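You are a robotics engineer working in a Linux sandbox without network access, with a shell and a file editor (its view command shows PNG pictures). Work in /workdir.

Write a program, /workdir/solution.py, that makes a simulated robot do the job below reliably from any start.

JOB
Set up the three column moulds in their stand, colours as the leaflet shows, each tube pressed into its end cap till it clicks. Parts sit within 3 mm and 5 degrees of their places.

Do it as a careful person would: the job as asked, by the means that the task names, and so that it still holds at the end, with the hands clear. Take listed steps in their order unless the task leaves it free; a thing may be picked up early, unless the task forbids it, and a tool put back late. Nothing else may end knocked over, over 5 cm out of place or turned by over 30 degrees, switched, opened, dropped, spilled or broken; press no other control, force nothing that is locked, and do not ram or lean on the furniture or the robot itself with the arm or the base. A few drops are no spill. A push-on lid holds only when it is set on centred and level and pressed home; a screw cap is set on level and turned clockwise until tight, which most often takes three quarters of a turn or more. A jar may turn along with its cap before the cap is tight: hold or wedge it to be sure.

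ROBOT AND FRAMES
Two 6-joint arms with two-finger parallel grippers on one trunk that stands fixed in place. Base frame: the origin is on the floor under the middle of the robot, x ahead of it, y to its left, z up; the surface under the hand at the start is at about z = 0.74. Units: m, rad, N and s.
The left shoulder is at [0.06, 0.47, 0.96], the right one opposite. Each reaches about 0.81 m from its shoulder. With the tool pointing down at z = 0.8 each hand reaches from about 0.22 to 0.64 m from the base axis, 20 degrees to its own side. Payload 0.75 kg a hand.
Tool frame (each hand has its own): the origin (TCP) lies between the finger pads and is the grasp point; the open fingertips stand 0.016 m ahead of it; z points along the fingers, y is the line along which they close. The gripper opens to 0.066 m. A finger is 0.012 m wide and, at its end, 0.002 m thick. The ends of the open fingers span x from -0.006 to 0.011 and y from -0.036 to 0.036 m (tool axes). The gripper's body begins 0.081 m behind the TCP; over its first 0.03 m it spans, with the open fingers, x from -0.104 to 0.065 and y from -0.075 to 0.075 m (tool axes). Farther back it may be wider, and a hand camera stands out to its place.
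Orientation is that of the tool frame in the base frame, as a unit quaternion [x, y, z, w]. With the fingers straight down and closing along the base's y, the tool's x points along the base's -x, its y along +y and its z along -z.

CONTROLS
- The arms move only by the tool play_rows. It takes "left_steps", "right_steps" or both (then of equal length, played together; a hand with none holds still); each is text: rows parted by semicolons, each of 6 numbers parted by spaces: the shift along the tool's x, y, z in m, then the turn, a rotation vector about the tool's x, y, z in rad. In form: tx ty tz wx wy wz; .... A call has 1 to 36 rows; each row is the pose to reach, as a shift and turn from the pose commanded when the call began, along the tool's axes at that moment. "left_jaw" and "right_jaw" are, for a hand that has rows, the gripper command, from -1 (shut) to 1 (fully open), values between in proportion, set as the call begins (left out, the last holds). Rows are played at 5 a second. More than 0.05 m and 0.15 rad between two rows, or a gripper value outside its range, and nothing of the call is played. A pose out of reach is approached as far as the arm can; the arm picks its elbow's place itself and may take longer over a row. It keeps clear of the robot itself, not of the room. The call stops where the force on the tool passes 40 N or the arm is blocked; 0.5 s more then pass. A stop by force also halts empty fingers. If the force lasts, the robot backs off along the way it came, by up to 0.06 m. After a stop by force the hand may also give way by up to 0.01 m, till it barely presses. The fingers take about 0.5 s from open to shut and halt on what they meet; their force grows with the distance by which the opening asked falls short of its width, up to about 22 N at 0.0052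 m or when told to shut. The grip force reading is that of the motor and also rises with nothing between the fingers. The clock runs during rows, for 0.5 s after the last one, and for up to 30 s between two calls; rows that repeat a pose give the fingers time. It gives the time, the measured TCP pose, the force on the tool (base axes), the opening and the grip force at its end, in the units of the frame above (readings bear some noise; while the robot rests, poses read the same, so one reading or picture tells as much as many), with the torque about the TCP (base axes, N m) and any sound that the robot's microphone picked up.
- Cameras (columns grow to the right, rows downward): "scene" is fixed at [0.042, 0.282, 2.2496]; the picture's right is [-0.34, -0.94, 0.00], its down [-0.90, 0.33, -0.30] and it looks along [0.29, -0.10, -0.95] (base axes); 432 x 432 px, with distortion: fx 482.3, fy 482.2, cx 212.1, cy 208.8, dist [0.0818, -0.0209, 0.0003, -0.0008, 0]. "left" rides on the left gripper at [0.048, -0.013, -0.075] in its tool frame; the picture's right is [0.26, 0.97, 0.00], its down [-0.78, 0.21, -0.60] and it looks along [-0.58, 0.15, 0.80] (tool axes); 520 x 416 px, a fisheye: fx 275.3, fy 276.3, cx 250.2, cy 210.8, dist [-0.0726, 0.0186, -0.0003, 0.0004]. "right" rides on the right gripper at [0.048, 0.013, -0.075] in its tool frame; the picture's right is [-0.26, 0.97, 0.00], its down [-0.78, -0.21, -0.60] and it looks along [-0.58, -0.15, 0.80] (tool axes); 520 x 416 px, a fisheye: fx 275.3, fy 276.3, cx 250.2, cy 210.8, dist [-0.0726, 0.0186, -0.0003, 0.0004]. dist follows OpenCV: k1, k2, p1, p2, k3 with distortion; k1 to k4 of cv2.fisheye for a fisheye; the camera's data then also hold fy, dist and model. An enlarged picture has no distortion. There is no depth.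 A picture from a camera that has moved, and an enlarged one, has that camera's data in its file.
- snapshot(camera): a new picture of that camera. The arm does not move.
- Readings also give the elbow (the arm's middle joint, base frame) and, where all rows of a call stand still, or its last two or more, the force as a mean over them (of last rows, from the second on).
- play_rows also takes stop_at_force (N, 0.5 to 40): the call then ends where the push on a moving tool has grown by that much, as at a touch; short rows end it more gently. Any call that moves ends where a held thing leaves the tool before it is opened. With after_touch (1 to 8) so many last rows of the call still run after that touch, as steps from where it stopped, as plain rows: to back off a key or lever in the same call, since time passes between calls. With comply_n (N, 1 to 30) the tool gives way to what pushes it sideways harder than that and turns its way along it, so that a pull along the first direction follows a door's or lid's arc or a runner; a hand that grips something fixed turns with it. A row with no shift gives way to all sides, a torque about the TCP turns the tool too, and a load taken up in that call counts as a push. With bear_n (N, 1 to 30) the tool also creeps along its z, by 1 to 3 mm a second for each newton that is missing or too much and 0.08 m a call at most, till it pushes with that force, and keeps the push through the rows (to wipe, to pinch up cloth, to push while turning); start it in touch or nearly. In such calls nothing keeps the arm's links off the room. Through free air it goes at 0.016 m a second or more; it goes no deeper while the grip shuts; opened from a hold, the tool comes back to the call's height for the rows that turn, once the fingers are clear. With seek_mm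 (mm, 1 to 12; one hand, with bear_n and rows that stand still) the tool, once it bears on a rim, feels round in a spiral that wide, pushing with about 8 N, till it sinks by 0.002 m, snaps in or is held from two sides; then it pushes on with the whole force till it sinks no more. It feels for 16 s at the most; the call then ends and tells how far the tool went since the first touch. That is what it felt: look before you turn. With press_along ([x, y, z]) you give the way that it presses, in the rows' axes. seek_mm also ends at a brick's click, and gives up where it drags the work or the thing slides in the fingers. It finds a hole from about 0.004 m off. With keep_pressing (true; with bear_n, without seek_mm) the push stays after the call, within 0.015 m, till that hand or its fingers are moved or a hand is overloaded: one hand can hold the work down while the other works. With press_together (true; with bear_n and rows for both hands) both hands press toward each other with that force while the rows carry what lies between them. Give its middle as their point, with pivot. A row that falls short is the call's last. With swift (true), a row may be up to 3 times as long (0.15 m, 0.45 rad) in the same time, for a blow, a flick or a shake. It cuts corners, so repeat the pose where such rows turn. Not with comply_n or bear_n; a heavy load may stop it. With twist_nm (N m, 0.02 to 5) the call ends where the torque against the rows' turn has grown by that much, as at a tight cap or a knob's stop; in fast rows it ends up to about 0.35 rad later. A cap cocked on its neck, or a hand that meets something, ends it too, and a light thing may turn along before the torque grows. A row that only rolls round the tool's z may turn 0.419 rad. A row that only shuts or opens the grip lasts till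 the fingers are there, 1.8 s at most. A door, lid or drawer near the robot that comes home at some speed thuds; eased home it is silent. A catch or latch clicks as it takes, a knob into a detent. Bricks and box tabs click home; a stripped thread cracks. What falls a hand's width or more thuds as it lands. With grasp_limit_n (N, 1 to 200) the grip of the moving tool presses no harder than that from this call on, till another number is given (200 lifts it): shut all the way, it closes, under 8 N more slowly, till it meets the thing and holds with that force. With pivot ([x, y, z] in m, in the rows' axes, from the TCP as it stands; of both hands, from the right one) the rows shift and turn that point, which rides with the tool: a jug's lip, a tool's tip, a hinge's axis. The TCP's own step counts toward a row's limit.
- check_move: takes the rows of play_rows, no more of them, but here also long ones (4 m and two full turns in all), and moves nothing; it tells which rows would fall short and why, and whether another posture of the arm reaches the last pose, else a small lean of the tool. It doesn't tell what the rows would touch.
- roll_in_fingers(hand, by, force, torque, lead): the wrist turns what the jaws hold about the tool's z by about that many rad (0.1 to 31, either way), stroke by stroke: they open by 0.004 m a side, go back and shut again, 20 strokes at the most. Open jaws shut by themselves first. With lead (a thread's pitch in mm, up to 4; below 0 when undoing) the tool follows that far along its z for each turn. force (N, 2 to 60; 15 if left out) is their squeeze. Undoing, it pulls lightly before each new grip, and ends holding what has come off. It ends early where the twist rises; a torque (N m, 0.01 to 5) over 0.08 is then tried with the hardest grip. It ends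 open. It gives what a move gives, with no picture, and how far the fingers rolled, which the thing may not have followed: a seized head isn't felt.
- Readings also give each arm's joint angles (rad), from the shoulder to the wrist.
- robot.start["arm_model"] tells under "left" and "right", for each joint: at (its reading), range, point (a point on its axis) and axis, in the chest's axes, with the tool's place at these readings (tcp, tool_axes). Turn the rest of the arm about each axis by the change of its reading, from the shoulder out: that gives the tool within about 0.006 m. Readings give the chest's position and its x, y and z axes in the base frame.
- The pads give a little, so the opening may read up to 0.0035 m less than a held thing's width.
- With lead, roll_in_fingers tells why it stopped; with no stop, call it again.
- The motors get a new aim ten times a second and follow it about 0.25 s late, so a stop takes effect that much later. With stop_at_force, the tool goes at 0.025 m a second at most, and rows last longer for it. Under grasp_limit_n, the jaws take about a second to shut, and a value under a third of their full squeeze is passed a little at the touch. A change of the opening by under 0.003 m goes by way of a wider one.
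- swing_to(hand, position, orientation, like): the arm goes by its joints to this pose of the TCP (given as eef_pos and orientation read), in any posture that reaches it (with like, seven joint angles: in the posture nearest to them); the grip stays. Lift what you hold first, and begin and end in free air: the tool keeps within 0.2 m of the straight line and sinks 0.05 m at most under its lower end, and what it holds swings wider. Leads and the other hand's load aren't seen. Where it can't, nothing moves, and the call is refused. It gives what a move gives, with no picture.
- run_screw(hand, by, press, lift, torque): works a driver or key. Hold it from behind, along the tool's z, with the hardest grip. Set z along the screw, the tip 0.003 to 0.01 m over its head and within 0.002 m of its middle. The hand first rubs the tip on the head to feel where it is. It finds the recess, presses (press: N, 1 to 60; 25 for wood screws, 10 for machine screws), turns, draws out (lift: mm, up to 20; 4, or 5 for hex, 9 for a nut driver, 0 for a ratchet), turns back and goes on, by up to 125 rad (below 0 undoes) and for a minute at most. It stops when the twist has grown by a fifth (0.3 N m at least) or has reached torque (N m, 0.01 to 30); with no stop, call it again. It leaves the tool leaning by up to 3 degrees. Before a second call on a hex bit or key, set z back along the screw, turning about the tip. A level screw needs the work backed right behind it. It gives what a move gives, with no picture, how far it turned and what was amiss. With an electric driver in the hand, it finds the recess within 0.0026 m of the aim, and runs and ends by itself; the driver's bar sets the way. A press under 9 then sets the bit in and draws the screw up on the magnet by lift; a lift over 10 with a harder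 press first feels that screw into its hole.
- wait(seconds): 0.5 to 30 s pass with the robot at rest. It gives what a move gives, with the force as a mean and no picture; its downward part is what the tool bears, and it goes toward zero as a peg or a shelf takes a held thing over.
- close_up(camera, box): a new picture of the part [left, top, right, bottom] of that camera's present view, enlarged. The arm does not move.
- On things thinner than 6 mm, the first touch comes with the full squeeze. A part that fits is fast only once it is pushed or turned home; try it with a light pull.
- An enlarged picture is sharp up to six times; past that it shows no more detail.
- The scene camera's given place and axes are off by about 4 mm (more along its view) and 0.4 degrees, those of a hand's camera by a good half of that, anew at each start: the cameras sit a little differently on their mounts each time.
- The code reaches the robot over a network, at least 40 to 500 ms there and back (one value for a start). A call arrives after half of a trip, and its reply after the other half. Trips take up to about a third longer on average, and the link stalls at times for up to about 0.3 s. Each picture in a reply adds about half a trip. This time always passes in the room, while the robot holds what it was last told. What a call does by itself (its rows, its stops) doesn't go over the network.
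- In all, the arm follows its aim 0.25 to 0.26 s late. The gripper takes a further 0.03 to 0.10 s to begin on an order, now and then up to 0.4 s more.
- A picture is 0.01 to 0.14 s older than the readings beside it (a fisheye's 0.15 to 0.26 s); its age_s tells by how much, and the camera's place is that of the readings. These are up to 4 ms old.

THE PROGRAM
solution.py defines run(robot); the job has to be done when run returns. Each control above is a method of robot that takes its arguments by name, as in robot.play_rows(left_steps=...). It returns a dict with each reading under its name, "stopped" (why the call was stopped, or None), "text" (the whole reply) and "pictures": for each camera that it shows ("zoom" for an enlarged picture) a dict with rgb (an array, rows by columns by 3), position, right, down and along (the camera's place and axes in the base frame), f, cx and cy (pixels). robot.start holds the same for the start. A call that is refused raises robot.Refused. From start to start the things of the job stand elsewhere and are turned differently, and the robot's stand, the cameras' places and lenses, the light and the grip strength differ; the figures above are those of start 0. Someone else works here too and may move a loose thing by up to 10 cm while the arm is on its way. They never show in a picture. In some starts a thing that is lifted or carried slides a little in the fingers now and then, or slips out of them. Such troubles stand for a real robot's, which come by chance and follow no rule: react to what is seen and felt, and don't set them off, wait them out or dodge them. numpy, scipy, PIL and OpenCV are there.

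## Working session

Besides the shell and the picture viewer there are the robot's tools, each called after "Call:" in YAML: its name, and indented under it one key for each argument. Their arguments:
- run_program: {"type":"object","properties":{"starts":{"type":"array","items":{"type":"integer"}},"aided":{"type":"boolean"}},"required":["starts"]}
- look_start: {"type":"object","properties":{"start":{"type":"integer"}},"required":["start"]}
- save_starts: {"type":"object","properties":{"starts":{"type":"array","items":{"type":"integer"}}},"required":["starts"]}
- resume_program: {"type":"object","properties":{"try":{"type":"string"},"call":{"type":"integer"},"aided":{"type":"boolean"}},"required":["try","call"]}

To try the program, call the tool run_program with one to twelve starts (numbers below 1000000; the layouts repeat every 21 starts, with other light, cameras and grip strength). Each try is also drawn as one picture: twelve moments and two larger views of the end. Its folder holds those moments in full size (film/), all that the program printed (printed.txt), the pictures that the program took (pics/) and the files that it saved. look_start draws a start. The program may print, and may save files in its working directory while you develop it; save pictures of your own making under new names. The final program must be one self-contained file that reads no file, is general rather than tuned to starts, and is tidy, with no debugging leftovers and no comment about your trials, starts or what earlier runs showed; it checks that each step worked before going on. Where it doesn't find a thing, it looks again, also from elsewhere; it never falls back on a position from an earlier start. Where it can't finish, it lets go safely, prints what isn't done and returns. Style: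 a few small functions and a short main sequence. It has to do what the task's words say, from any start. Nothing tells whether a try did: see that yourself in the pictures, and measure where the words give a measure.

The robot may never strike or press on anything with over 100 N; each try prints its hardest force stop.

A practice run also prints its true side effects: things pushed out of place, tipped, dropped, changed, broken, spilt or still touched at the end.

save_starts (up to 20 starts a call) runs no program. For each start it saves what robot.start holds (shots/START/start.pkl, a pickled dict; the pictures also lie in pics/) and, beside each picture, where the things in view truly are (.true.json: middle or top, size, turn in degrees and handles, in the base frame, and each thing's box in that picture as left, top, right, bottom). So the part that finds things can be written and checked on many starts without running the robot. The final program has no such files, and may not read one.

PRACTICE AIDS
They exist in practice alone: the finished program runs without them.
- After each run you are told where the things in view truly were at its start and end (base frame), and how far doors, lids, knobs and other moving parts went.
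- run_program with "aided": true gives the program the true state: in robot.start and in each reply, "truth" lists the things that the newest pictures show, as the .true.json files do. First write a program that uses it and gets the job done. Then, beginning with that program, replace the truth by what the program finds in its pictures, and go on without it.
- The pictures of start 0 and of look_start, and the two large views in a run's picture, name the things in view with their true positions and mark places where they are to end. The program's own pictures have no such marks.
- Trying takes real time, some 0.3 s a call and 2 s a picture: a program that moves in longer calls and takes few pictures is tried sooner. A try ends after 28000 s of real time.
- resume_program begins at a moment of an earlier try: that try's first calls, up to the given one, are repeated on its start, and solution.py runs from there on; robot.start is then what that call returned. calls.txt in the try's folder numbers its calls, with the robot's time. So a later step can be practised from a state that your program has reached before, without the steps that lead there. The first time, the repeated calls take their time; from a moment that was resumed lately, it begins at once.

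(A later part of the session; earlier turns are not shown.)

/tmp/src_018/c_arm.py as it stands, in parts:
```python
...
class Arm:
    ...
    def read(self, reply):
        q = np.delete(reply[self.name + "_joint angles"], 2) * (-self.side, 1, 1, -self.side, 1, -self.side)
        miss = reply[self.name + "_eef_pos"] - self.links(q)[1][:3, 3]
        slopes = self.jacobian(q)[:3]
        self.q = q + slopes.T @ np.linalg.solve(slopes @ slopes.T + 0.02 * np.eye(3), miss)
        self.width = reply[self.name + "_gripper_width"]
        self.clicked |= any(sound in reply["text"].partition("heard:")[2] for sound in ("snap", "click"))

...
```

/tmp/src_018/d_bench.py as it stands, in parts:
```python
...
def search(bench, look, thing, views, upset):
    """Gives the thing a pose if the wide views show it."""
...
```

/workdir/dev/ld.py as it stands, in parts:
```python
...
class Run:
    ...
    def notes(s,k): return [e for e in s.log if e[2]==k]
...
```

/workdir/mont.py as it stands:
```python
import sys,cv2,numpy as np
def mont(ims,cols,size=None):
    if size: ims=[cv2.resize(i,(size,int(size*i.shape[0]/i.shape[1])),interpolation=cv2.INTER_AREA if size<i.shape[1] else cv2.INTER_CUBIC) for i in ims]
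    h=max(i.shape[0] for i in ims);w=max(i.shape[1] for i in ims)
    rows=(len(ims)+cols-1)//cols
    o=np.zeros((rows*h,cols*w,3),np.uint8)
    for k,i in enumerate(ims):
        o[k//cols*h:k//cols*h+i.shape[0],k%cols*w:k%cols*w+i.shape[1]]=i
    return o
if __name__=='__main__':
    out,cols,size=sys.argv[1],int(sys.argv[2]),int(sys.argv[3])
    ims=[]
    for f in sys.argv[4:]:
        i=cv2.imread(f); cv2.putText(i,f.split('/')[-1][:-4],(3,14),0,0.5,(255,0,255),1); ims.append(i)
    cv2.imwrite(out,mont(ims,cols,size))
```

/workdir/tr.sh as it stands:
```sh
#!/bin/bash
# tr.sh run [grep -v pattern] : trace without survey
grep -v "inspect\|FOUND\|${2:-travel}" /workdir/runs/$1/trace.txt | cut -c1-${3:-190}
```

Call:
run_program:
  starts: [64,65,68,70,76,78,82,73]
  aided: true

```text
start 64: the program ran to its end; ended at 1771 s after 702 calls; force stops 0; side effects: none; picture: runs/018_start64/film.png
truly, at the start (base frame, m): yoke middle [0.397, 0.07, 0.765], turned -90.0 degrees; end cap middle [0.397, 0.285, 0.761], turned -90.0 degrees; pull-through rod middle [0.657, -0.415, 0.815], turned -50.0 degrees; rod guide middle [0.453, -0.154, 0.759], turned -64.0 degrees; end cap middle [0.397, 0.371, 0.761], turned -90.0 degrees; pull-through rod middle [0.736, -0.204, 0.752], turned 92.0 degrees; rod guide middle [0.421, -0.265, 0.759], turned 54.0 degrees; end cap middle [0.396, 0.519, 0.757], turned -14.0 degrees; pull-through rod middle [0.594, -0.138, 0.824], turned -84.0 degrees; rod guide middle [0.316, -0.17, 0.755], turned -175.0 degrees; mould tube middle [0.542, 0.285, 0.804], turned 90.0 degrees; mould tube middle [0.542, 0.371, 0.804], turned 90.0 degrees; mould tube middle [0.509, 0.562, 0.766], turned 175.0 degrees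; column mould board middle [0.482, 0.07, 0.749], turned -90.0 degrees; column stand middle [0.552, 0.07, 0.793], turned -90.0 degrees
truly, at the end (base frame, m): yoke middle [0.552, 0.069, 0.823], turned -90.0 degrees; end cap middle [0.553, -0.002, 0.771], turned -37.0 degrees; pull-through rod middle [0.551, 0.141, 0.838], turned 31.0 degrees; rod guide middle [0.552, 0.141, 0.876], turned -35.0 degrees; end cap middle [0.552, 0.069, 0.771], turned 160.0 degrees; pull-through rod middle [0.552, 0.069, 0.838], turned 94.0 degrees; rod guide middle [0.553, 0.07, 0.876], turned 85.0 degrees; end cap middle [0.552, 0.141, 0.771], turned -157.0 degrees; pull-through rod middle [0.552, -0.002, 0.838], turned -24.0 degrees; rod guide middle [0.553, -0.002, 0.876], turned 45.0 degrees; mould tube middle [0.553, -0.002, 0.818], turned -30.0 degrees; mould tube middle [0.552, 0.069, 0.818], turned 81.0 degrees; mould tube middle [0.552, 0.141, 0.818], turned 90.0 degrees
Trying again: the teal rod is not where it was.
Trying again: the teal rod is not where it was.

start 65: the program ran to its end; ended at 1353 s after 534 calls; force stops 0; side effects: none; picture: runs/018_start65/film.png
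truly, at the start (base frame, m): yoke middle [0.347, 0.12, 0.765], turned -90.0 degrees; end cap middle [0.347, 0.335, 0.761], turned -90.0 degrees; pull-through rod middle [0.555, -0.146, 0.824], turned -37.0 degrees; rod guide middle [0.341, -0.095, 0.759], turned 129.0 degrees; end cap middle [0.347, 0.421, 0.761], turned -90.0 degrees; pull-through rod middle [0.442, -0.269, 0.824], turned 57.0 degrees; rod guide middle [0.31, -0.28, 0.759], turned 64.0 degrees; end cap middle [0.378, 0.562, 0.758], turned 89.0 degrees; pull-through rod middle [0.569, -0.371, 0.815], turned -101.0 degrees; rod guide middle [0.416, -0.368, 0.75], turned 128.0 degrees; mould tube middle [0.492, 0.335, 0.804], turned 90.0 degrees; mould tube middle [0.492, 0.421, 0.804], turned 90.0 degrees; mould tube middle [0.512, 0.62, 0.766], turned 1.0 degrees; column mould board middle [0.432, 0.12, 0.749], turned -90.0 degrees; column stand middle [0.502, 0.12, 0.793], turned -90.0 degrees
truly, at the end (base frame, m): yoke middle [0.502, 0.12, 0.823], turned -90.0 degrees; end cap middle [0.503, 0.049, 0.771], turned 77.0 degrees; rod guide middle [0.502, 0.191, 0.876], turned 159.0 degrees; end cap middle [0.502, 0.12, 0.771], turned 131.0 degrees; pull-through rod middle [0.502, 0.121, 0.838], turned -154.0 degrees; rod guide middle [0.503, 0.12, 0.876], turned 153.0 degrees; end cap middle [0.502, 0.192, 0.771], turned -116.0 degrees; pull-through rod middle [0.503, 0.05, 0.838], turned 16.0 degrees; rod guide middle [0.503, 0.049, 0.876], turned -91.0 degrees; mould tube middle [0.503, 0.049, 0.818], turned 33.0 degrees; mould tube middle [0.502, 0.12, 0.818], turned 40.0 degrees; mould tube middle [0.502, 0.192, 0.818], turned -26.0 degrees
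Trying again: the orange cap has left the fingers.

start 68: the program ran to its end; ended at 1202 s after 530 calls; force stops 0; side effects: none; picture: runs/018_start68/film.png
truly, at the start (base frame, m): yoke middle [0.397, -0.03, 0.765], turned -90.0 degrees; end cap middle [0.397, 0.185, 0.761], turned -90.0 degrees; pull-through rod middle [0.487, -0.32, 0.824], turned 179.0 degrees; rod guide middle [0.389, -0.336, 0.759], turned -40.0 degrees; end cap middle [0.397, 0.271, 0.761], turned -90.0 degrees; pull-through rod middle [0.586, -0.346, 0.824], turned -77.0 degrees; rod guide middle [0.412, -0.549, 0.75], turned 152.0 degrees; end cap middle [0.528, 0.468, 0.752], turned -23.0 degrees; pull-through rod middle [0.468, -0.444, 0.824], turned 79.0 degrees; rod guide middle [0.397, -0.245, 0.759], turned -90.0 degrees; mould tube middle [0.542, 0.185, 0.804], turned 90.0 degrees; mould tube middle [0.542, 0.271, 0.804], turned 90.0 degrees; mould tube middle [0.531, 0.361, 0.804], turned 0.0 degrees
truly, at the end (base frame, m): yoke middle [0.553, -0.03, 0.823], turned -90.0 degrees; end cap middle [0.554, -0.101, 0.771], turned -79.0 degrees; pull-through rod middle [0.553, 0.043, 0.838], turned -72.0 degrees; rod guide middle [0.554, 0.043, 0.876], turned -149.0 degrees; end cap middle [0.552, -0.03, 0.771], turned 159.0 degrees; pull-through rod middle [0.551, -0.029, 0.838], turned -17.0 degrees; rod guide middle [0.552, -0.029, 0.876], turned 62.0 degrees; end cap middle [0.553, 0.043, 0.771], turned 79.0 degrees; pull-through rod middle [0.554, -0.1, 0.838], turned 149.0 degrees; rod guide middle [0.553, -0.1, 0.876], turned -1.0 degrees; mould tube middle [0.554, -0.101, 0.818], turned 28.0 degrees; mould tube middle [0.552, -0.03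, 0.818], turned -8.0 degrees; mould tube middle [0.553, 0.043, 0.818], turned 135.0 degrees
Trying again: the white tube has left the fingers.

start 70: the program ran to its end; ended at 1182 s after 532 calls; force stops 1, the hardest at 40 N; side effects: none; picture: runs/018_start70/film.png
truly, at the start (base frame, m): yoke middle [0.447, 0.07, 0.765], turned -90.0 degrees; end cap middle [0.447, 0.285, 0.761], turned -90.0 degrees; pull-through rod middle [0.393, -0.343, 0.824], turned 8.0 degrees; rod guide middle [0.458, -0.419, 0.75], turned 74.0 degrees; end cap middle [0.447, 0.371, 0.761], turned -90.0 degrees; pull-through rod middle [0.352, -0.133, 0.815], turned 178.0 degrees; rod guide middle [0.661, -0.438, 0.75], turned -163.0 degrees; end cap middle [0.481, 0.506, 0.759], turned 175.0 degrees; pull-through rod middle [0.626, -0.156, 0.824], turned -138.0 degrees; rod guide middle [0.359, 0.064, 0.751], turned 90.0 degrees; mould tube middle [0.592, 0.285, 0.804], turned 90.0 degrees; mould tube middle [0.592, 0.371, 0.804], turned 90.0 degrees; mould tube middle [0.666, 0.575, 0.795], turned -154.0 degrees; column mould board middle [0.532, 0.07, 0.749], turned -90.0 degrees; column stand middle [0.602, 0.07, 0.793], turned -90.0 degrees
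truly, at the end (base frame, m): yoke middle [0.603, 0.07, 0.823], turned -90.0 degrees; end cap middle [0.603, -0.002, 0.771], turned -170.0 degrees; pull-through rod middle [0.602, 0.143, 0.838], turned 101.0 degrees; rod guide middle [0.603, 0.142, 0.876], turned 154.0 degrees; end cap middle [0.603, 0.07, 0.771], turned -32.0 degrees; pull-through rod middle [0.604, 0.069, 0.838], turned -110.0 degrees; rod guide middle [0.603, 0.069, 0.876], turned -135.0 degrees; end cap middle [0.602, 0.143, 0.771], turned 46.0 degrees; pull-through rod middle [0.604, -0.002, 0.838], turned -97.0 degrees; rod guide middle [0.604, -0.001, 0.876], turned 120.0 degrees; mould tube middle [0.603, -0.002, 0.818], turned 0.0 degrees; mould tube middle [0.603, 0.07, 0.818], turned 100.0 degrees; mould tube middle [0.602, 0.143, 0.818], turned 146.0 degrees
Trying again: the fingers have missed the teal guide.
Trying again: the left arm was stopped in row 3 (left hand): the force on the tool passed its limit at 40 N (the readings are from after the stop); the commanded pose is now the measured one.

start 76: the program ran to its end; ended at 1073 s after 482 calls; force stops 0; side effects: none; picture: runs/018_start76/film.png
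truly, at the start (base frame, m): yoke middle [0.397, 0.12, 0.765], turned -90.0 degrees; end cap middle [0.371, 0.33, 0.761], turned 6.0 degrees; pull-through rod middle [0.4, -0.089, 0.824], turned -176.0 degrees; rod guide middle [0.31, -0.104, 0.754], turned -147.0 degrees; end cap middle [0.395, 0.459, 0.761], turned -176.0 degrees; pull-through rod middle [0.602, -0.412, 0.752], turned 175.0 degrees; rod guide middle [0.467, -0.224, 0.759], turned -176.0 degrees; end cap middle [0.427, 0.568, 0.757], turned 95.0 degrees; pull-through rod middle [0.61, -0.092, 0.824], turned -94.0 degrees; rod guide middle [0.615, -0.166, 0.759], turned 93.0 degrees; mould tube middle [0.542, 0.335, 0.804], turned 90.0 degrees; mould tube middle [0.542, 0.421, 0.804], turned 90.0 degrees; mould tube middle [0.59, 0.535, 0.804], turned 101.0 degrees; column mould board middle [0.482, 0.12, 0.749], turned -90.0 degrees; column stand middle [0.552, 0.12, 0.793], turned -90.0 degrees
truly, at the end (base frame, m): yoke middle [0.552, 0.119, 0.823], turned -90.0 degrees; end cap middle [0.552, 0.048, 0.771], turned 170.0 degrees; pull-through rod middle [0.553, 0.191, 0.838], turned -145.0 degrees; rod guide middle [0.553, 0.192, 0.876], turned -156.0 degrees; end cap middle [0.553, 0.119, 0.771], turned 58.0 degrees; pull-through rod middle [0.553, 0.118, 0.838], turned 61.0 degrees; rod guide middle [0.554, 0.119, 0.876], turned -157.0 degrees; end cap middle [0.553, 0.191, 0.771], turned -122.0 degrees; pull-through rod middle [0.552, 0.049, 0.838], turned -105.0 degrees; rod guide middle [0.553, 0.048, 0.876], turned 72.0 degrees; mould tube middle [0.552, 0.048, 0.818], turned 19.0 degrees; mould tube middle [0.553, 0.119, 0.818], turned 30.0 degrees; mould tube middle [0.553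, 0.191, 0.818], turned 42.0 degrees

start 78: the program ran to its end; ended at 1813 s after 811 calls; force stops 0; side effects: none; picture: runs/018_start78/film.png
truly, at the start (base frame, m): yoke middle [0.297, 0.07, 0.765], turned -90.0 degrees; end cap middle [0.297, 0.285, 0.761], turned -90.0 degrees; pull-through rod middle [0.298, -0.317, 0.824], turned -97.0 degrees; rod guide middle [0.502, -0.224, 0.759], turned -14.0 degrees; end cap middle [0.297, 0.371, 0.761], turned -90.0 degrees; pull-through rod middle [0.294, -0.237, 0.824], turned -137.0 degrees; rod guide middle [0.535, -0.34, 0.757], turned -62.0 degrees; end cap middle [0.364, 0.561, 0.752], turned -93.0 degrees; pull-through rod middle [0.198, -0.176, 0.815], turned 90.0 degrees; rod guide middle [0.406, -0.454, 0.75], turned -119.0 degrees; mould tube middle [0.442, 0.285, 0.804], turned 90.0 degrees; mould tube middle [0.442, 0.371, 0.804], turned 90.0 degrees; mould tube middle [0.599, 0.471, 0.766], turned -85.0 degrees; column mould board middle [0.382, 0.07, 0.749], turned -90.0 degrees; column stand middle [0.452, 0.07, 0.793], turned -90.0 degrees; leaflet middle [0.686, 0.084, 0.873], turned -83.0 degrees
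truly, at the end (base frame, m): yoke middle [0.453, 0.07, 0.823], turned -90.0 degrees; end cap middle [0.452, 0.069, 0.771], turned 39.0 degrees; pull-through rod middle [0.452, 0.142, 0.838], turned 140.0 degrees; rod guide middle [0.453, 0.142, 0.876], turned 45.0 degrees; end cap middle [0.453, 0.142, 0.771], turned 151.0 degrees; pull-through rod middle [0.453, 0.07, 0.838], turned 59.0 degrees; rod guide middle [0.453, 0.07, 0.876], turned 48.0 degrees; end cap middle [0.454, -0.001, 0.771], turned -35.0 degrees; pull-through rod middle [0.454, -0.001, 0.838], turned 140.0 degrees; rod guide middle [0.454, -0.001, 0.876], turned 161.0 degrees; mould tube middle [0.454, -0.001, 0.818], turned 99.0 degrees; mould tube middle [0.452, 0.069, 0.818], turned 41.0 degrees; mould tube middle [0.453, 0.142, 0.818], turned 174.0 degrees
Trying again: the orange cap is not where it was.
Trying again: the purple rod is not in its place.

start 82: the program ran to its end; ended at 1758 s after 799 calls; force stops 0; side effects: none; picture: runs/018_start82/film.png
truly, at the start (base frame, m): yoke middle [0.447, 0.02, 0.765], turned -90.0 degrees; end cap middle [0.447, 0.235, 0.761], turned -90.0 degrees; pull-through rod middle [0.759, -0.445, 0.815], turned 94.0 degrees; rod guide middle [0.423, -0.245, 0.759], turned -3.0 degrees; end cap middle [0.447, 0.321, 0.761], turned -90.0 degrees; pull-through rod middle [0.651, -0.197, 0.824], turned -21.0 degrees; rod guide middle [0.36, -0.367, 0.754], turned 94.0 degrees; end cap middle [0.447, 0.52, 0.752], turned 103.0 degrees; pull-through rod middle [0.53, -0.399, 0.824], turned -89.0 degrees; rod guide middle [0.545, -0.299, 0.759], turned 67.0 degrees; mould tube middle [0.592, 0.235, 0.804], turned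 90.0 degrees; mould tube middle [0.569, 0.395, 0.804], turned 2.0 degrees; mould tube middle [0.601, 0.482, 0.795], turned 48.0 degrees; column mould board middle [0.532, 0.02, 0.749], turned -90.0 degrees; column stand middle [0.602, 0.02, 0.793], turned -90.0 degrees
truly, at the end (base frame, m): yoke middle [0.603, 0.019, 0.823], turned -90.0 degrees; end cap middle [0.604, -0.052, 0.771], turned -70.0 degrees; pull-through rod middle [0.602, 0.091, 0.838], turned 79.0 degrees; rod guide middle [0.601, 0.092, 0.876], turned 15.0 degrees; end cap middle [0.604, 0.019, 0.771], turned 151.0 degrees; pull-through rod middle [0.604, 0.018, 0.838], turned -34.0 degrees; rod guide middle [0.604, 0.019, 0.876], turned 108.0 degrees; end cap middle [0.602, 0.091, 0.771], turned -151.0 degrees; pull-through rod middle [0.603, -0.052, 0.838], turned 28.0 degrees; rod guide middle [0.604, -0.052, 0.876], turned 168.0 degrees; mould tube middle [0.604, -0.052, 0.818], turned 12.0 degrees; mould tube middle [0.604, 0.019, 0.818], turned -124.0 degrees; mould tube middle [0.602, 0.091, 0.818], turned -53.0 degrees
Trying again: the white tube has left the fingers.

start 73: the program ran to its end; ended at 1178 s after 533 calls; force stops 0; side effects: none; picture: runs/018_start73/film.png
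truly, at the start (base frame, m): yoke middle [0.447, 0.07, 0.765], turned -90.0 degrees; end cap middle [0.447, 0.285, 0.761], turned -90.0 degrees; pull-through rod middle [0.556, -0.411, 0.815], turned 51.0 degrees; rod guide middle [0.427, -0.423, 0.75], turned 137.0 degrees; end cap middle [0.447, 0.371, 0.761], turned -90.0 degrees; pull-through rod middle [0.526, -0.137, 0.824], turned -98.0 degrees; rod guide middle [0.372, -0.271, 0.757], turned -104.0 degrees; end cap middle [0.481, 0.498, 0.761], turned 36.0 degrees; pull-through rod middle [0.663, -0.122, 0.824], turned 77.0 degrees; rod guide middle [0.36, 0.019, 0.754], turned 72.0 degrees; mould tube middle [0.585, 0.273, 0.804], turned -83.0 degrees; mould tube middle [0.592, 0.371, 0.804], turned 90.0 degrees; mould tube middle [0.613, 0.458, 0.804], turned -77.0 degrees; column mould board middle [0.532, 0.07, 0.749], turned -90.0 degrees; column stand middle [0.602, 0.07, 0.793], turned -90.0 degrees
truly, at the end (base frame, m): yoke middle [0.603, 0.07, 0.823], turned -90.0 degrees; end cap middle [0.604, -0.001, 0.771], turned 169.0 degrees; pull-through rod middle [0.603, 0.141, 0.838], turned 136.0 degrees; rod guide middle [0.604, 0.141, 0.876], turned -144.0 degrees; end cap middle [0.603, 0.07, 0.771], turned 159.0 degrees; pull-through rod middle [0.604, 0.069, 0.838], turned -40.0 degrees; rod guide middle [0.604, 0.069, 0.876], turned -84.0 degrees; end cap middle [0.603, 0.142, 0.771], turned -23.0 degrees; pull-through rod middle [0.605, -0.001, 0.838], turned 134.0 degrees; rod guide middle [0.604, 0.0, 0.876], turned 114.0 degrees; mould tube middle [0.604, -0.001, 0.818], turned 168.0 degrees; mould tube middle [0.603, 0.07, 0.818], turned 21.0 degrees; mould tube middle [0.603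, 0.142, 0.818], turned -106.0 degrees
Trying again: the wooden yoke has left the fingers.
```

```bash
cd /workdir && cat > dev/s1.py <<'EOF'
"""s1.py RUN : summary per start"""
import sys,glob,re,collections
for d in sorted(glob.glob(f'/workdir/runs/{sys.argv[1]}*')):
    L=open(d+'/trace.txt').read().split('\n')
    m=collections.Counter(' '.join(l.split()[-2:]) for l in L if ' MISSED' in l)
    print(d.split('/')[-1],[l for l in L if ' END' in l][0][:22] if any(' END' in l for l in L) else 'NOEND','missed',dict(m))
    for l in L:
        if re.search('SETBACK|GIVEUP|Traceback|Error|missing \w',l) or 'heard' in l and 'snap' not in l: print('    ',l[:150])
EOF
python3 dev/s1.py 018
```

```text
018_start64 #702 z323 1771s/2007 E missed {'rod tube': 1}
     #36 z34 14s/136 SURVEY missing white tube
     #52 z48 80s/186 SURVEY missing white tube
     #269 z150 621s/862 SURVEY missing white tube
     #285 z164 661s/898 SURVEY missing white tube
     #419 z208 1030s/1246 SETBACK the teal rod is not where it was
     #457 z226 1122s/1316 SETBACK the teal rod is not where it was
018_start65 #534 z227 1353s/1632 E missed {'tube yoke': 1, 'rod tube': 1}
     #86 z47 243s/373 SETBACK the orange cap has left the fingers
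018_start68 #530 z228 1202s/1545 E missed {'rod tube': 2, 'guide rod': 1}
     #248 z103 589s/798 SETBACK the white tube has left the fingers
018_start70 #532 z213 1182s/1468 E missed {'guide rod': 2}
     #421 z165 939s/1157 SETBACK the fingers have missed the teal guide
     #423 z165 941s/1159 SETBACK the left arm was stopped in row 3 (left hand): the force on the tool passed its limit at 40 N (the readings are from after
018_start73 #533 z223 1178s/1463 E missed {'cap stand': 1, 'rod tube': 1}
     #143 z69 324s/478 SETBACK the wooden yoke has left the fingers
018_start76 #482 z198 1073s/1401 E missed {'guide rod': 1}
018_start78 #811 z486 1813s/2246 E missed {'cap stand': 1, 'rod tube': 3}
     #59 z57 12s/256 SURVEY missing orange cap orange cap orange cap yellow rod
     #92 z88 127s/349 SURVEY missing orange cap orange cap yellow rod
     #195 z157 351s/677 SURVEY missing orange cap orange cap yellow rod
     #227 z187 441s/771 SURVEY missing orange cap orange cap yellow rod
     #239 z198 493s/802 SURVEY missing yellow rod
     #249 z207 511s/825 SURVEY missing yellow rod
     #286 z223 600s/923 SETBACK the orange cap is not where it was
     #319 z254 612s/1026 SURVEY missing yellow rod
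     #335 z268 678s/1063 SURVEY missing yellow rod
     #548 z359 1192s/1620 SETBACK the purple rod is not in its place
     #569 z377 1213s/1681 SURVEY missing purple rod yellow rod
     #585 z391 1247s/1718 SURVEY missing purple rod yellow rod
     #595 z400 1275s/1735 SURVEY missing purple rod yellow rod
     #605 z409 1289s/1753 SURVEY missing purple rod yellow rod
     #610 z413 1301s/1759 SURVEY missing purple rod
     #612 z414 1306s/1761 SURVEY missing purple rod
     #617 z415 1324s/1770 SURVEY missing purple rod
     #619 z416 1329s/1773 SURVEY missing purple rod
018_start82 #799 z319 1758s/2164 E missed {'tube cap': 1, 'rod tube': 4, 'guide tube': 2}
     #229 z95 541s/707 SETBACK the white tube has left the fingers/workdir/dev/s1.py:8: SyntaxWarning: invalid escape sequence '\w'
  if re.search('SETBACK|GIVEUP|Traceback|Error|missing \w',l) or 'heard' in l and 'snap' not in l: print('    ',l[:150])
```

```bash
cd /workdir/dev && cat > s2.py <<'EOF'
from ld import *
for d in sorted(glob.glob(f'/workdir/runs/{sys.argv[1]}*')):
    r=Run(d.split('/')[-1]);last=None;o=d[-8:]
    tr={int(l.split()[0][1:]):l for l in open(d+'/trace.txt') if ' plan ' in l}
    for e in r.notes('call'):
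        for t in e[5].get('truth',[]):
            if t['name'].endswith('stand'):
                c=(round(t['centre'][0]*1000),round(t['centre'][1]*1000),t.get('yaw',t.get('turn')))
                if c!=last:
                    k=max([k for k in tr if k<=e[0]],default=None);o+=f" #{e[0]}{k and tr[k].split()[5]}{c}";last=c;T=t
    print(o)
print(T)
EOF
python3 s2.py 018
```

```text
_start64 #1None(552, 70, -90.0)
_start65 #1None(502, 120, -90.0) #186yoke(501, 120, -90.0) #190yoke(502, 120, -90.0) #225tube(501, 120, -90.0) #229tube(502, 120, -90.0) #251tube(501, 120, -90.0) #263tube(502, 120, -90.0)
_start68 #26None(552, -30, -90.0) #79cap(553, -30, -90.0) #159yoke(552, -30, -90.0) #199tube(553, -30, -90.0)
_start70 #1None(602, 70, -90.0)
_start73 #1None(602, 70, -90.0) #125cap(602, 71, -90.0) #181yoke(602, 70, -90.0)
_start76 #1None(552, 120, -90.0)
_start78 #1None(452, 70, -90.0) #130cap(453, 69, -90.0)
_start82 #1None(602, 20, -90.0) #81cap(602, 21, -90.0) #133cap(601, 21, -90.0) #160yoke(602, 21, -90.0) #163yoke(603, 20, -90.0) #164yoke(603, 19, -90.0)
{'name': 'column stand', 'centre': [0.603, 0.019, 0.794], 'size': [0.31, 0.11, 0.089], 'yaw': -90.0, 'tilt': 1, 'foot_top_z': [0.749, 0.839]}
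```

```bash
cd /workdir && sed -i "s/re.search('/re.search(r'/" dev/s1.py; grep "inspect white tube" runs/018_start64/trace.txt | sed -n 1,14p | cut -c1-120; echo; ./tr.sh 018_start64 "travel\|steady" 140 | awk -F'[# ]' '$2>=410 && $2<=480'; grep "inspect teal rod" runs/018_start64/trace.txt | cut -c1-120; echo; ./tr.sh 018_start70 "steady" 160 | awk -F'[# ]' '$2>=410 && $2<=450'
```

```text
#14 z12 14s/64 inspect white tube fit[(540.8 291.3 749.0 t0.2) s0.98 n336] filled 0.24
#16 z14 14s/69 inspect white tube fit[(540.5 377.4 749.1 t0.2) s0.97 n326] filled 0.18
#18 z16 14s/74 inspect white tube fit[(145.1 -521.3 740.0 t0.1) s0.00 n-78] filled 0.00
#19 z17 14s/75 inspect white tube fit[(486.3 562.1 740.0 t0.0) s0.20 n-70] filled 0.47
#20 z18 14s/76 inspect white tube fit[(253.6 -525.7 740.0 t0.0) s0.00 n-128] filled 0.00
#21 z19 14s/77 inspect white tube fit[(481.5 507.2 749.0 t0.0) s0.11 n-115] filled 0.31
#29 z27 14s/108 inspect white tube fit[(121.9 -551.0 766.5 t89.4) s-0.23 n-4] filled -0.46
#30 z28 14s/111 inspect white tube fit[(282.1 -486.9 850.3 t179.4) s0.00 n-118] filled 0.00
#31 z29 14s/114 inspect white tube fit[(64.5 589.2 768.8 t90.7) s-0.00 n153] filled -0.00
#32 z30 14s/118 inspect white tube fit[(1010.7 611.3 767.5 t90.0) s0.16 n144] filled 0.16
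#45 z41 80s/155 inspect white tube fit[(202.9 -502.3 740.1 t0.4) s0.00 n-106] filled 0.00
#46 z42 80s/158 inspect white tube fit[(486.0 562.1 740.0 t0.0) s0.20 n-70] filled 0.46
#47 z43 80s/161 inspect white tube fit[(481.4 507.4 749.0 t0.0) s0.11 n-114] filled 0.31
#48 z44 80s/163 inspect white tube fit[(957.8 740.7 740.0 t0.0) s-0.90 n-89] filled -0.22

#414 z207 1014s/1237 STATE
#414 z207 1014s/1237 plan teal rod plan[0.5 left h138 lean40 goal (551.3 76.2 763.2 t0.0)]
#419 z208 1030s/1246 eyed teal rod fit[(383.6 -100.3 752.3 t2.6) s0.07 n-96] <7.0 -16.7 1.5|1.4 2.2 0.0>
#419 z208 1030s/1246 SETBACK the teal rod is not where it was
#419 z208 1030s/1246 STATE
#437 z223 1043s/1274 SURVEY missing
#437 z223 1043s/1274 STATE
#437 z223 1043s/1280 plan teal rod plan[8.8 right h53 lean64 goal (375.8 -84.3 749.0 t0.0)]
#440 z224 1072s/1286 eyed teal rod fit[(388.0 -114.3 769.0 t96.2) s0.76 n152] <-0.7 0.3 -1.4|-0.5 0.1 0.1>
#442 z225 1075s/1288 eyed teal rod fit[(388.1 -113.8 769.5 t96.4) s0.77 n152] <0.1 0.6 0.5|0.1 -0.1 0.2>
#444 z225 1079s/1290 shut 0.0066 <-0.1 0.2 0.8|0.1 -0.1 -0.2>
#451 z225 1099s/1303 STATE
#451 z225 1099s/1303 plan teal rod plan[0.9 left h138 lean40 goal (551.3 76.2 763.2 t0.0)]
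#457 z226 1122s/1316 eyed teal rod fit[(374.6 -87.4 751.3 t2.3) s0.07 n-96] <-0.9 -3.9 0.2|-2.1 0.9 -0.1>
#457 z226 1122s/1316 SETBACK the teal rod is not where it was
#457 z226 1122s/1316 STATE
#474 z241 1133s/1346 SURVEY missing
#474 z241 1133s/1346 STATE
#474 z241 1133s/1354 plan teal rod plan[9.7 right h103 lean-80 goal (375.8 -84.3 749.0 t0.0)]
#477 z242 1164s/1361 eyed teal rod fit[(379.4 -112.4 770.5 t98.8) s0.69 n130] <-1.7 0.6 0.2|2.0 -0.7 0.2>
#479 z243 1166s/1363 eyed teal rod fit[(379.3 -112.5 771.1 t98.9) s0.70 n136] <-0.1 -0.2 0.5|0.2 -0.0 0.0>
#26 z24 14s/91 inspect teal rod fit[(694.6 -179.7 740.0 t0.0) s0.00 n-106] filled 0.03
#27 z25 14s/92 inspect teal rod fit[(694.5 -179.8 740.0 t0.0) s0.01 n-104] filled 0.04
#33 z31 14s/124 inspect teal rod fit[(661.4 -197.2 761.3 t96.1) s0.63 n110] filled 0.89
#34 z32 14s/127 inspect teal rod fit[(661.4 -197.2 761.3 t96.1) s0.60 n100] filled 0.89
#35 z33 14s/131 inspect teal rod fit[(776.5 -191.0 768.7 t100.0) s0.06 n-26] filled 0.13
#36 z34 14s/136 inspect teal rod fit[(697.6 -196.0 761.3 t96.1) s0.02 n-21] filled 0.05
#259 z140 621s/824 inspect teal rod fit[(694.3 -179.9 740.0 t0.0) s0.01 n-106] filled 0.04
#260 z141 621s/825 inspect teal rod fit[(698.0 -179.7 740.0 t0.0) s0.00 n-106] filled 0.02
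#266 z147 621s/856 inspect teal rod fit[(661.4 -197.2 761.3 t96.1) s0.64 n113] filled 0.89
#267 z148 621s/858 inspect teal rod fit[(661.4 -197.2 761.3 t96.1) s0.60 n98] filled 0.89
#268 z149 621s/860 inspect teal rod fit[(697.1 -195.4 762.9 t97.0) s0.02 n-24] filled 0.06
#269 z150 621s/862 inspect teal rod fit[(716.2 -197.2 768.3 t100.2) s0.01 n-46] filled 0.03
#432 z218 1043s/1263 inspect teal rod fit[(386.6 -102.7 749.0 t0.1) s0.07 n-88] filled 0.21
#433 z219 1043s/1264 inspect teal rod fit[(403.0 -251.5 749.0 t0.0) s0.01 n-66] filled 0.03
#434 z220 1043s/1265 inspect teal rod fit[(386.6 -103.4 749.0 t0.1) s0.08 n-88] filled 0.22
#435 z221 1043s/1266 inspect teal rod fit[(342.4 -198.1 749.0 t0.1) s0.01 n-91] filled 0.03
#437 z223 1043s/1274 inspect teal rod fit[(388.7 -114.6 770.4 t96.7) s0.71 n139] filled 0.94
#469 z236 1133s/1336 inspect teal rod fit[(379.7 -101.8 749.0 t0.0) s0.08 n-88] filled 0.22
#470 z237 1133s/1337 inspect teal rod fit[(404.1 -233.5 749.0 t0.0) s0.04 n-84] filled 0.18
#471 z238 1133s/1338 inspect teal rod fit[(391.0 -146.8 749.0 t0.0) s0.00 n-110] filled 0.02
#472 z239 1133s/1339 inspect teal rod fit[(352.3 -134.9 749.0 t0.0) s-0.01 n-89] filled -0.04
#474 z241 1133s/1346 inspect teal rod fit[(381.1 -113.0 770.3 t96.6) s0.70 n136] filled 0.94

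#410 z164 928s/1150 eyed teal guide fit[(347.8 -23.5 743.5 t0.6) s0.81 n140] <1.5 -5.2 3.8|-0.8 0.3 -0.2>
#411 z164 930s/1151 REPLY play_rows None ["left hand out of reach, approached as far as the arm can: row 2 (row 2: the arm would meet the robot's body; short by
#412 z164 931s/1152 REPLY play_rows None ["left hand out of reach, approached as far as the arm can: row 1 (row 1: the arm would meet the robot's body; short by
#413 z164 932s/1152 REPLY play_rows None ["left hand out of reach, approached as far as the arm can: row 1 (row 1: the arm would meet the robot's body; short by
#414 z164 932s/1153 REPLY play_rows None ["left hand out of reach, approached as far as the arm can: row 1 (row 1: the arm would meet the robot's body; short by
#415 z165 932s/1154 eyed teal guide fit[(348.0 -23.9 743.4 t0.8) s0.78 n125] <0.2 -0.4 -0.1|-0.2 -0.1 0.0>
#416 z165 934s/1154 REPLY play_rows None ["left hand out of reach, approached as far as the arm can: row 1 (row 1: the arm would meet the robot's body; short by
#417 z165 934s/1155 REPLY play_rows None ["left hand out of reach, approached as far as the arm can: row 1 (row 1: the arm would meet the robot's body; short by
#418 z165 935s/1155 REPLY play_rows None ["left hand out of reach, approached as far as the arm can: row 1 (row 1: the arm would meet the robot's body; short by
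#419 z165 936s/1156 REPLY play_rows None ["left hand out of reach, approached as far as the arm can: row 1 (row 1: the arm would meet the robot's body; short by
#420 z165 938s/1156 shut 0.0000 <2.8 4.6 14.4|0.2 0.5 2.0>
#421 z165 939s/1157 SETBACK the fingers have missed the teal guide
#421 z165 939s/1157 STATE
#422 z165 940s/1158 REPLY play_rows None ["left hand out of reach, approached as far as the arm can: row 1 (row 1: the arm would meet the robot's body; short by
#422 z165 940s/1158 travel left spare 0.009 rows 28
#423 z165 941s/1159 REPLY play_rows stopped in row 3 (left hand): the force on the tool passed its limit at 40 N (the readings are from after the stop); the com
#423 z165 941s/1159 SETBACK the left arm was stopped in row 3 (left hand): the force on the tool passed its limit at 40 N (the readings are from after the stop)
#423 z165 941s/1159 STATE
#424 z165 946s/1161 travel left spare 0.097 rows 25
#426 z165 957s/1166 travel left spare 0.306 rows 3
#435 z173 959s/1173 SURVEY missing
#435 z173 959s/1173 STATE
#435 z173 959s/1173 plan teal guide plan[3.4 left h26 lean48 goal (601.1 81.1 865.4 t0.0)]
#435 z173 959s/1173 travel left spare 0.001 rows 28
#439 z174 974s/1180 eyed teal guide fit[(347.3 -30.1 742.5 t0.5) s0.77 n121] <-1.2 -3.1 2.5|-0.4 0.4 -0.0>
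#442 z175 978s/1182 eyed teal guide fit[(347.7 -30.3 742.5 t0.6) s0.72 n106] <0.4 -0.1 -0.0|-0.1 0.0 0.0>
#447 z175 985s/1187 shut 0.0519 <-0.2 -5.3 10.0|-1.0 -0.4 -0.2>
#448 z175 987s/1188 travel left spare 0.001 rows 13
#449 z175 992s/1191 vantages 29
#449 z175 992s/1191 travel right spare 0.013 rows 26
```

```bash
cd /workdir && grep "inspect orange\|inspect yellow rod\|SURVEY" runs/018_start78/trace.txt | sed -n 1,34p | cut -c1-120; ./tr.sh 018_start78 "travel" 150 | awk -F'[# ]' '$2>=540 && $2<=548 || $2>=280 && $2<=286'
```

```text
#16 z14 12s/90 inspect orange cap fit[(287.6 380.1 750.1 t2.4) s0.41 n22] filled 0.42
#17 z15 12s/92 inspect orange cap fit[(301.8 583.8 740.0 t0.0) s0.02 n-76] filled 0.07
#18 z16 12s/93 inspect orange cap fit[(346.4 68.0 749.0 t0.0) s-0.08 n-64] filled -0.22
#19 z17 12s/95 inspect orange cap fit[(286.9 294.6 749.0 t0.0) s0.05 n-62] filled 0.13
#21 z19 12s/102 inspect orange cap fit[(286.3 381.6 749.0 t0.0) s0.26 n-22] filled 0.43
#22 z20 12s/103 inspect orange cap fit[(300.9 583.8 740.0 t0.0) s0.02 n-76] filled 0.07
#23 z21 12s/105 inspect orange cap fit[(346.5 68.3 749.0 t0.0) s-0.08 n-65] filled -0.23
#24 z22 12s/107 inspect orange cap fit[(286.9 294.7 749.0 t0.0) s0.05 n-64] filled 0.13
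#26 z24 12s/114 inspect orange cap fit[(286.4 381.5 749.0 t0.0) s0.27 n-18] filled 0.43
#27 z25 12s/115 inspect orange cap fit[(299.8 585.3 740.0 t0.0) s0.01 n-80] filled 0.06
#28 z26 12s/117 inspect orange cap fit[(346.5 67.9 749.0 t0.0) s-0.09 n-64] filled -0.22
#29 z27 12s/119 inspect orange cap fit[(286.9 294.8 749.0 t0.0) s0.05 n-64] filled 0.13
#39 z37 12s/149 inspect yellow rod fit[(184.8 -165.1 740.0 t0.1) s0.34 n3] filled 0.42
#40 z38 12s/150 inspect yellow rod fit[(201.0 273.2 749.0 t0.0) s-0.01 n-108] filled -0.08
#41 z39 12s/151 inspect yellow rod fit[(186.8 -168.5 740.0 t0.1) s0.30 n-10] filled 0.44
#42 z40 12s/152 inspect yellow rod fit[(187.3 641.0 740.0 t0.0) s-0.20 n-43] filled -0.28
#43 z41 12s/163 inspect orange cap fit[(433.1 -28.5 795.5 t90.1) s0.09 n9] filled 0.15
#44 z42 12s/164 inspect orange cap fit[(424.9 91.2 791.3 t179.4) s-0.39 n38] filled -0.42
#45 z43 12s/166 inspect orange cap fit[(286.7 380.5 774.1 t177.6) s0.37 n32] filled 0.42
#46 z44 12s/168 inspect orange cap fit[(424.9 20.4 791.2 t179.7) s-0.35 n34] filled -0.39
#47 z45 12s/181 inspect orange cap fit[(433.1 -28.4 795.5 t90.1) s0.09 n7] filled 0.15
#48 z46 12s/183 inspect orange cap fit[(424.9 91.2 791.3 t179.4) s-0.40 n39] filled -0.42
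#49 z47 12s/184 inspect orange cap fit[(286.7 380.5 774.1 t177.6) s0.37 n32] filled 0.42
#50 z48 12s/186 inspect orange cap fit[(424.9 20.4 791.2 t179.7) s-0.35 n34] filled -0.39
#51 z49 12s/194 inspect orange cap fit[(433.2 -28.5 795.5 t90.1) s0.09 n10] filled 0.15
#52 z50 12s/196 inspect orange cap fit[(424.9 91.3 791.3 t179.3) s-0.39 n39] filled -0.41
#53 z51 12s/198 inspect orange cap fit[(286.7 380.5 774.1 t177.6) s0.37 n32] filled 0.42
#54 z52 12s/200 inspect orange cap fit[(424.9 20.3 791.1 t179.7) s-0.36 n37] filled -0.39
#56 z54 12s/251 inspect yellow rod fit[(436.4 675.2 761.3 t96.6) s-0.03 n16] filled -0.05
#57 z55 12s/253 inspect yellow rod fit[(243.9 617.9 761.0 t89.3) s0.04 n-16] filled 0.08
#58 z56 12s/255 inspect yellow rod fit[(383.6 -436.6 765.3 t98.7) s0.02 n-42] filled 0.08
#59 z57 12s/256 inspect yellow rod fit[(340.1 247.7 790.2 t105.1) s0.01 n-5] filled 0.01
#59 z57 12s/256 SURVEY missing orange cap orange cap orange cap yellow rod
#68 z64 127s/266 inspect orange cap fit[(354.9 569.5 740.0 t0.0) s0.81 n140] filled 0.96
#281 z222 582s/912 steady 221 left s0.89 n334 <-0.3 0.1 0.2|0.1 -0.1 0.2>
#281 z222 582s/912 steady 222 right s0.92 n383 <-0.3 0.1 -0.3|0.1 -0.0 0.0>
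#281 z222 582s/913   view 221 orange cap fit[(440.2 78.2 758.4 t0.9) s0.83 n133] <0.5 -0.6 -0.8|0.6 0.7 -0.0>
#281 z222 582s/913   view 222 orange cap fit[(440.6 78.2 759.0 t0.4) s0.95 n146] <0.9 -0.6 -0.2|0.3 -0.1 0.0>
#281 z222 582s/913 PLACED orange cap <0.8 -0.6 -0.2|0.4 -0.0 0.0> true(454 68 771 t0)
#281 z222 582s/913 STATE
#281 z222 582s/913 plan orange cap plan[1.8 left h26 lean-16 goal (440.0 150.8 759.2 t0.0)]
#286 z223 600s/923 eyed orange cap fit[(287.3 383.0 749.0 t5.5) s0.14 n-54] <1.5 0.3 -0.1|3.6 -4.1 0.0>
#286 z223 600s/923 SETBACK the orange cap is not where it was
#286 z223 600s/923 STATE
#542 z357 1179s/1606 steady 356 left s0.84 n750 <1.5 0.1 0.5|0.3 0.3 -0.1>
#542 z357 1179s/1606 steady 357 right s0.22 n-6 <6.1 1.9 0.5|-0.1 0.4 0.2>
#542 z357 1179s/1606   target 356 white tube fit[(440.2 151.0 763.3 t0.5) s0.92 n232] <-0.2 0.1 0.0|-0.0 -0.0 0.0>
#542 z357 1179s/1607   view 356 purple rod fit[(442.0 148.8 860.2 t2.0) s0.64 n72] <0.8 -1.8 -0.8|2.2 0.7 -0.0>
#542 z357 1179s/1607 OFF purple rod tube <0.7 -2.4 -13.1|1.7 0.8 0.2> true(452 143 939 t1)
#543 z357 1186s/1614 press 0.002 <-0.1 0.4 -2.9|-0.0 0.2 0.0>
#548 z359 1192s/1619 steady 358 left s0.70 n279 <1.8 -0.9 1.0|0.4 0.6 0.2>
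#548 z359 1192s/1620 steady 359 right s0.81 n216 <3.4 -1.3 0.6|0.4 0.9 0.4>
#548 z359 1192s/1620 PLACED purple rod False true(451 142 838 t0)
#548 z359 1192s/1620 SETBACK the purple rod is not in its place
#548 z359 1192s/1620 STATE
```

```bash
cd /workdir/dev && export OMP_NUM_THREADS=1 && python3 ld.py 018_start78 5 380 1:raw 2:raw 3:raw 14 15 17 37 64 358:rod 359:rod && cp /tmp/m.png /tmp/m1.png && python3 ld.py 018_start64 5 380 3:raw 17 28 208 223 && python3 - <<'EOF'
import cv2,numpy as np
cv2.imwrite('/tmp/m.png',np.vstack([cv2.imread('/tmp/m1.png'),cv2.imread('/tmp/m.png')]))
EOF
grep -m2 "out of reach" ../runs/018_start70/trace.txt | cut -c1-420; grep -c "out of reach" ../runs/018*/trace.txt
```

```text
#408 z163 927s/1148 REPLY play_rows None ["left hand out of reach, approached as far as the arm can: row 30 (row 30: the arm would meet the robot's body; short by 0.006 m and 0.052 rad)"]
#411 z164 930s/1151 REPLY play_rows None ["left hand out of reach, approached as far as the arm can: row 2 (row 2: the arm would meet the robot's body; short by 0.006 m and 0.017 rad)"]
../runs/018_start64/trace.txt:0
../runs/018_start65/trace.txt:0
../runs/018_start68/trace.txt:0
../runs/018_start70/trace.txt:11
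../runs/018_start73/trace.txt:0
../runs/018_start76/trace.txt:0
../runs/018_start78/trace.txt:0
../runs/018_start82/trace.txt:0
```

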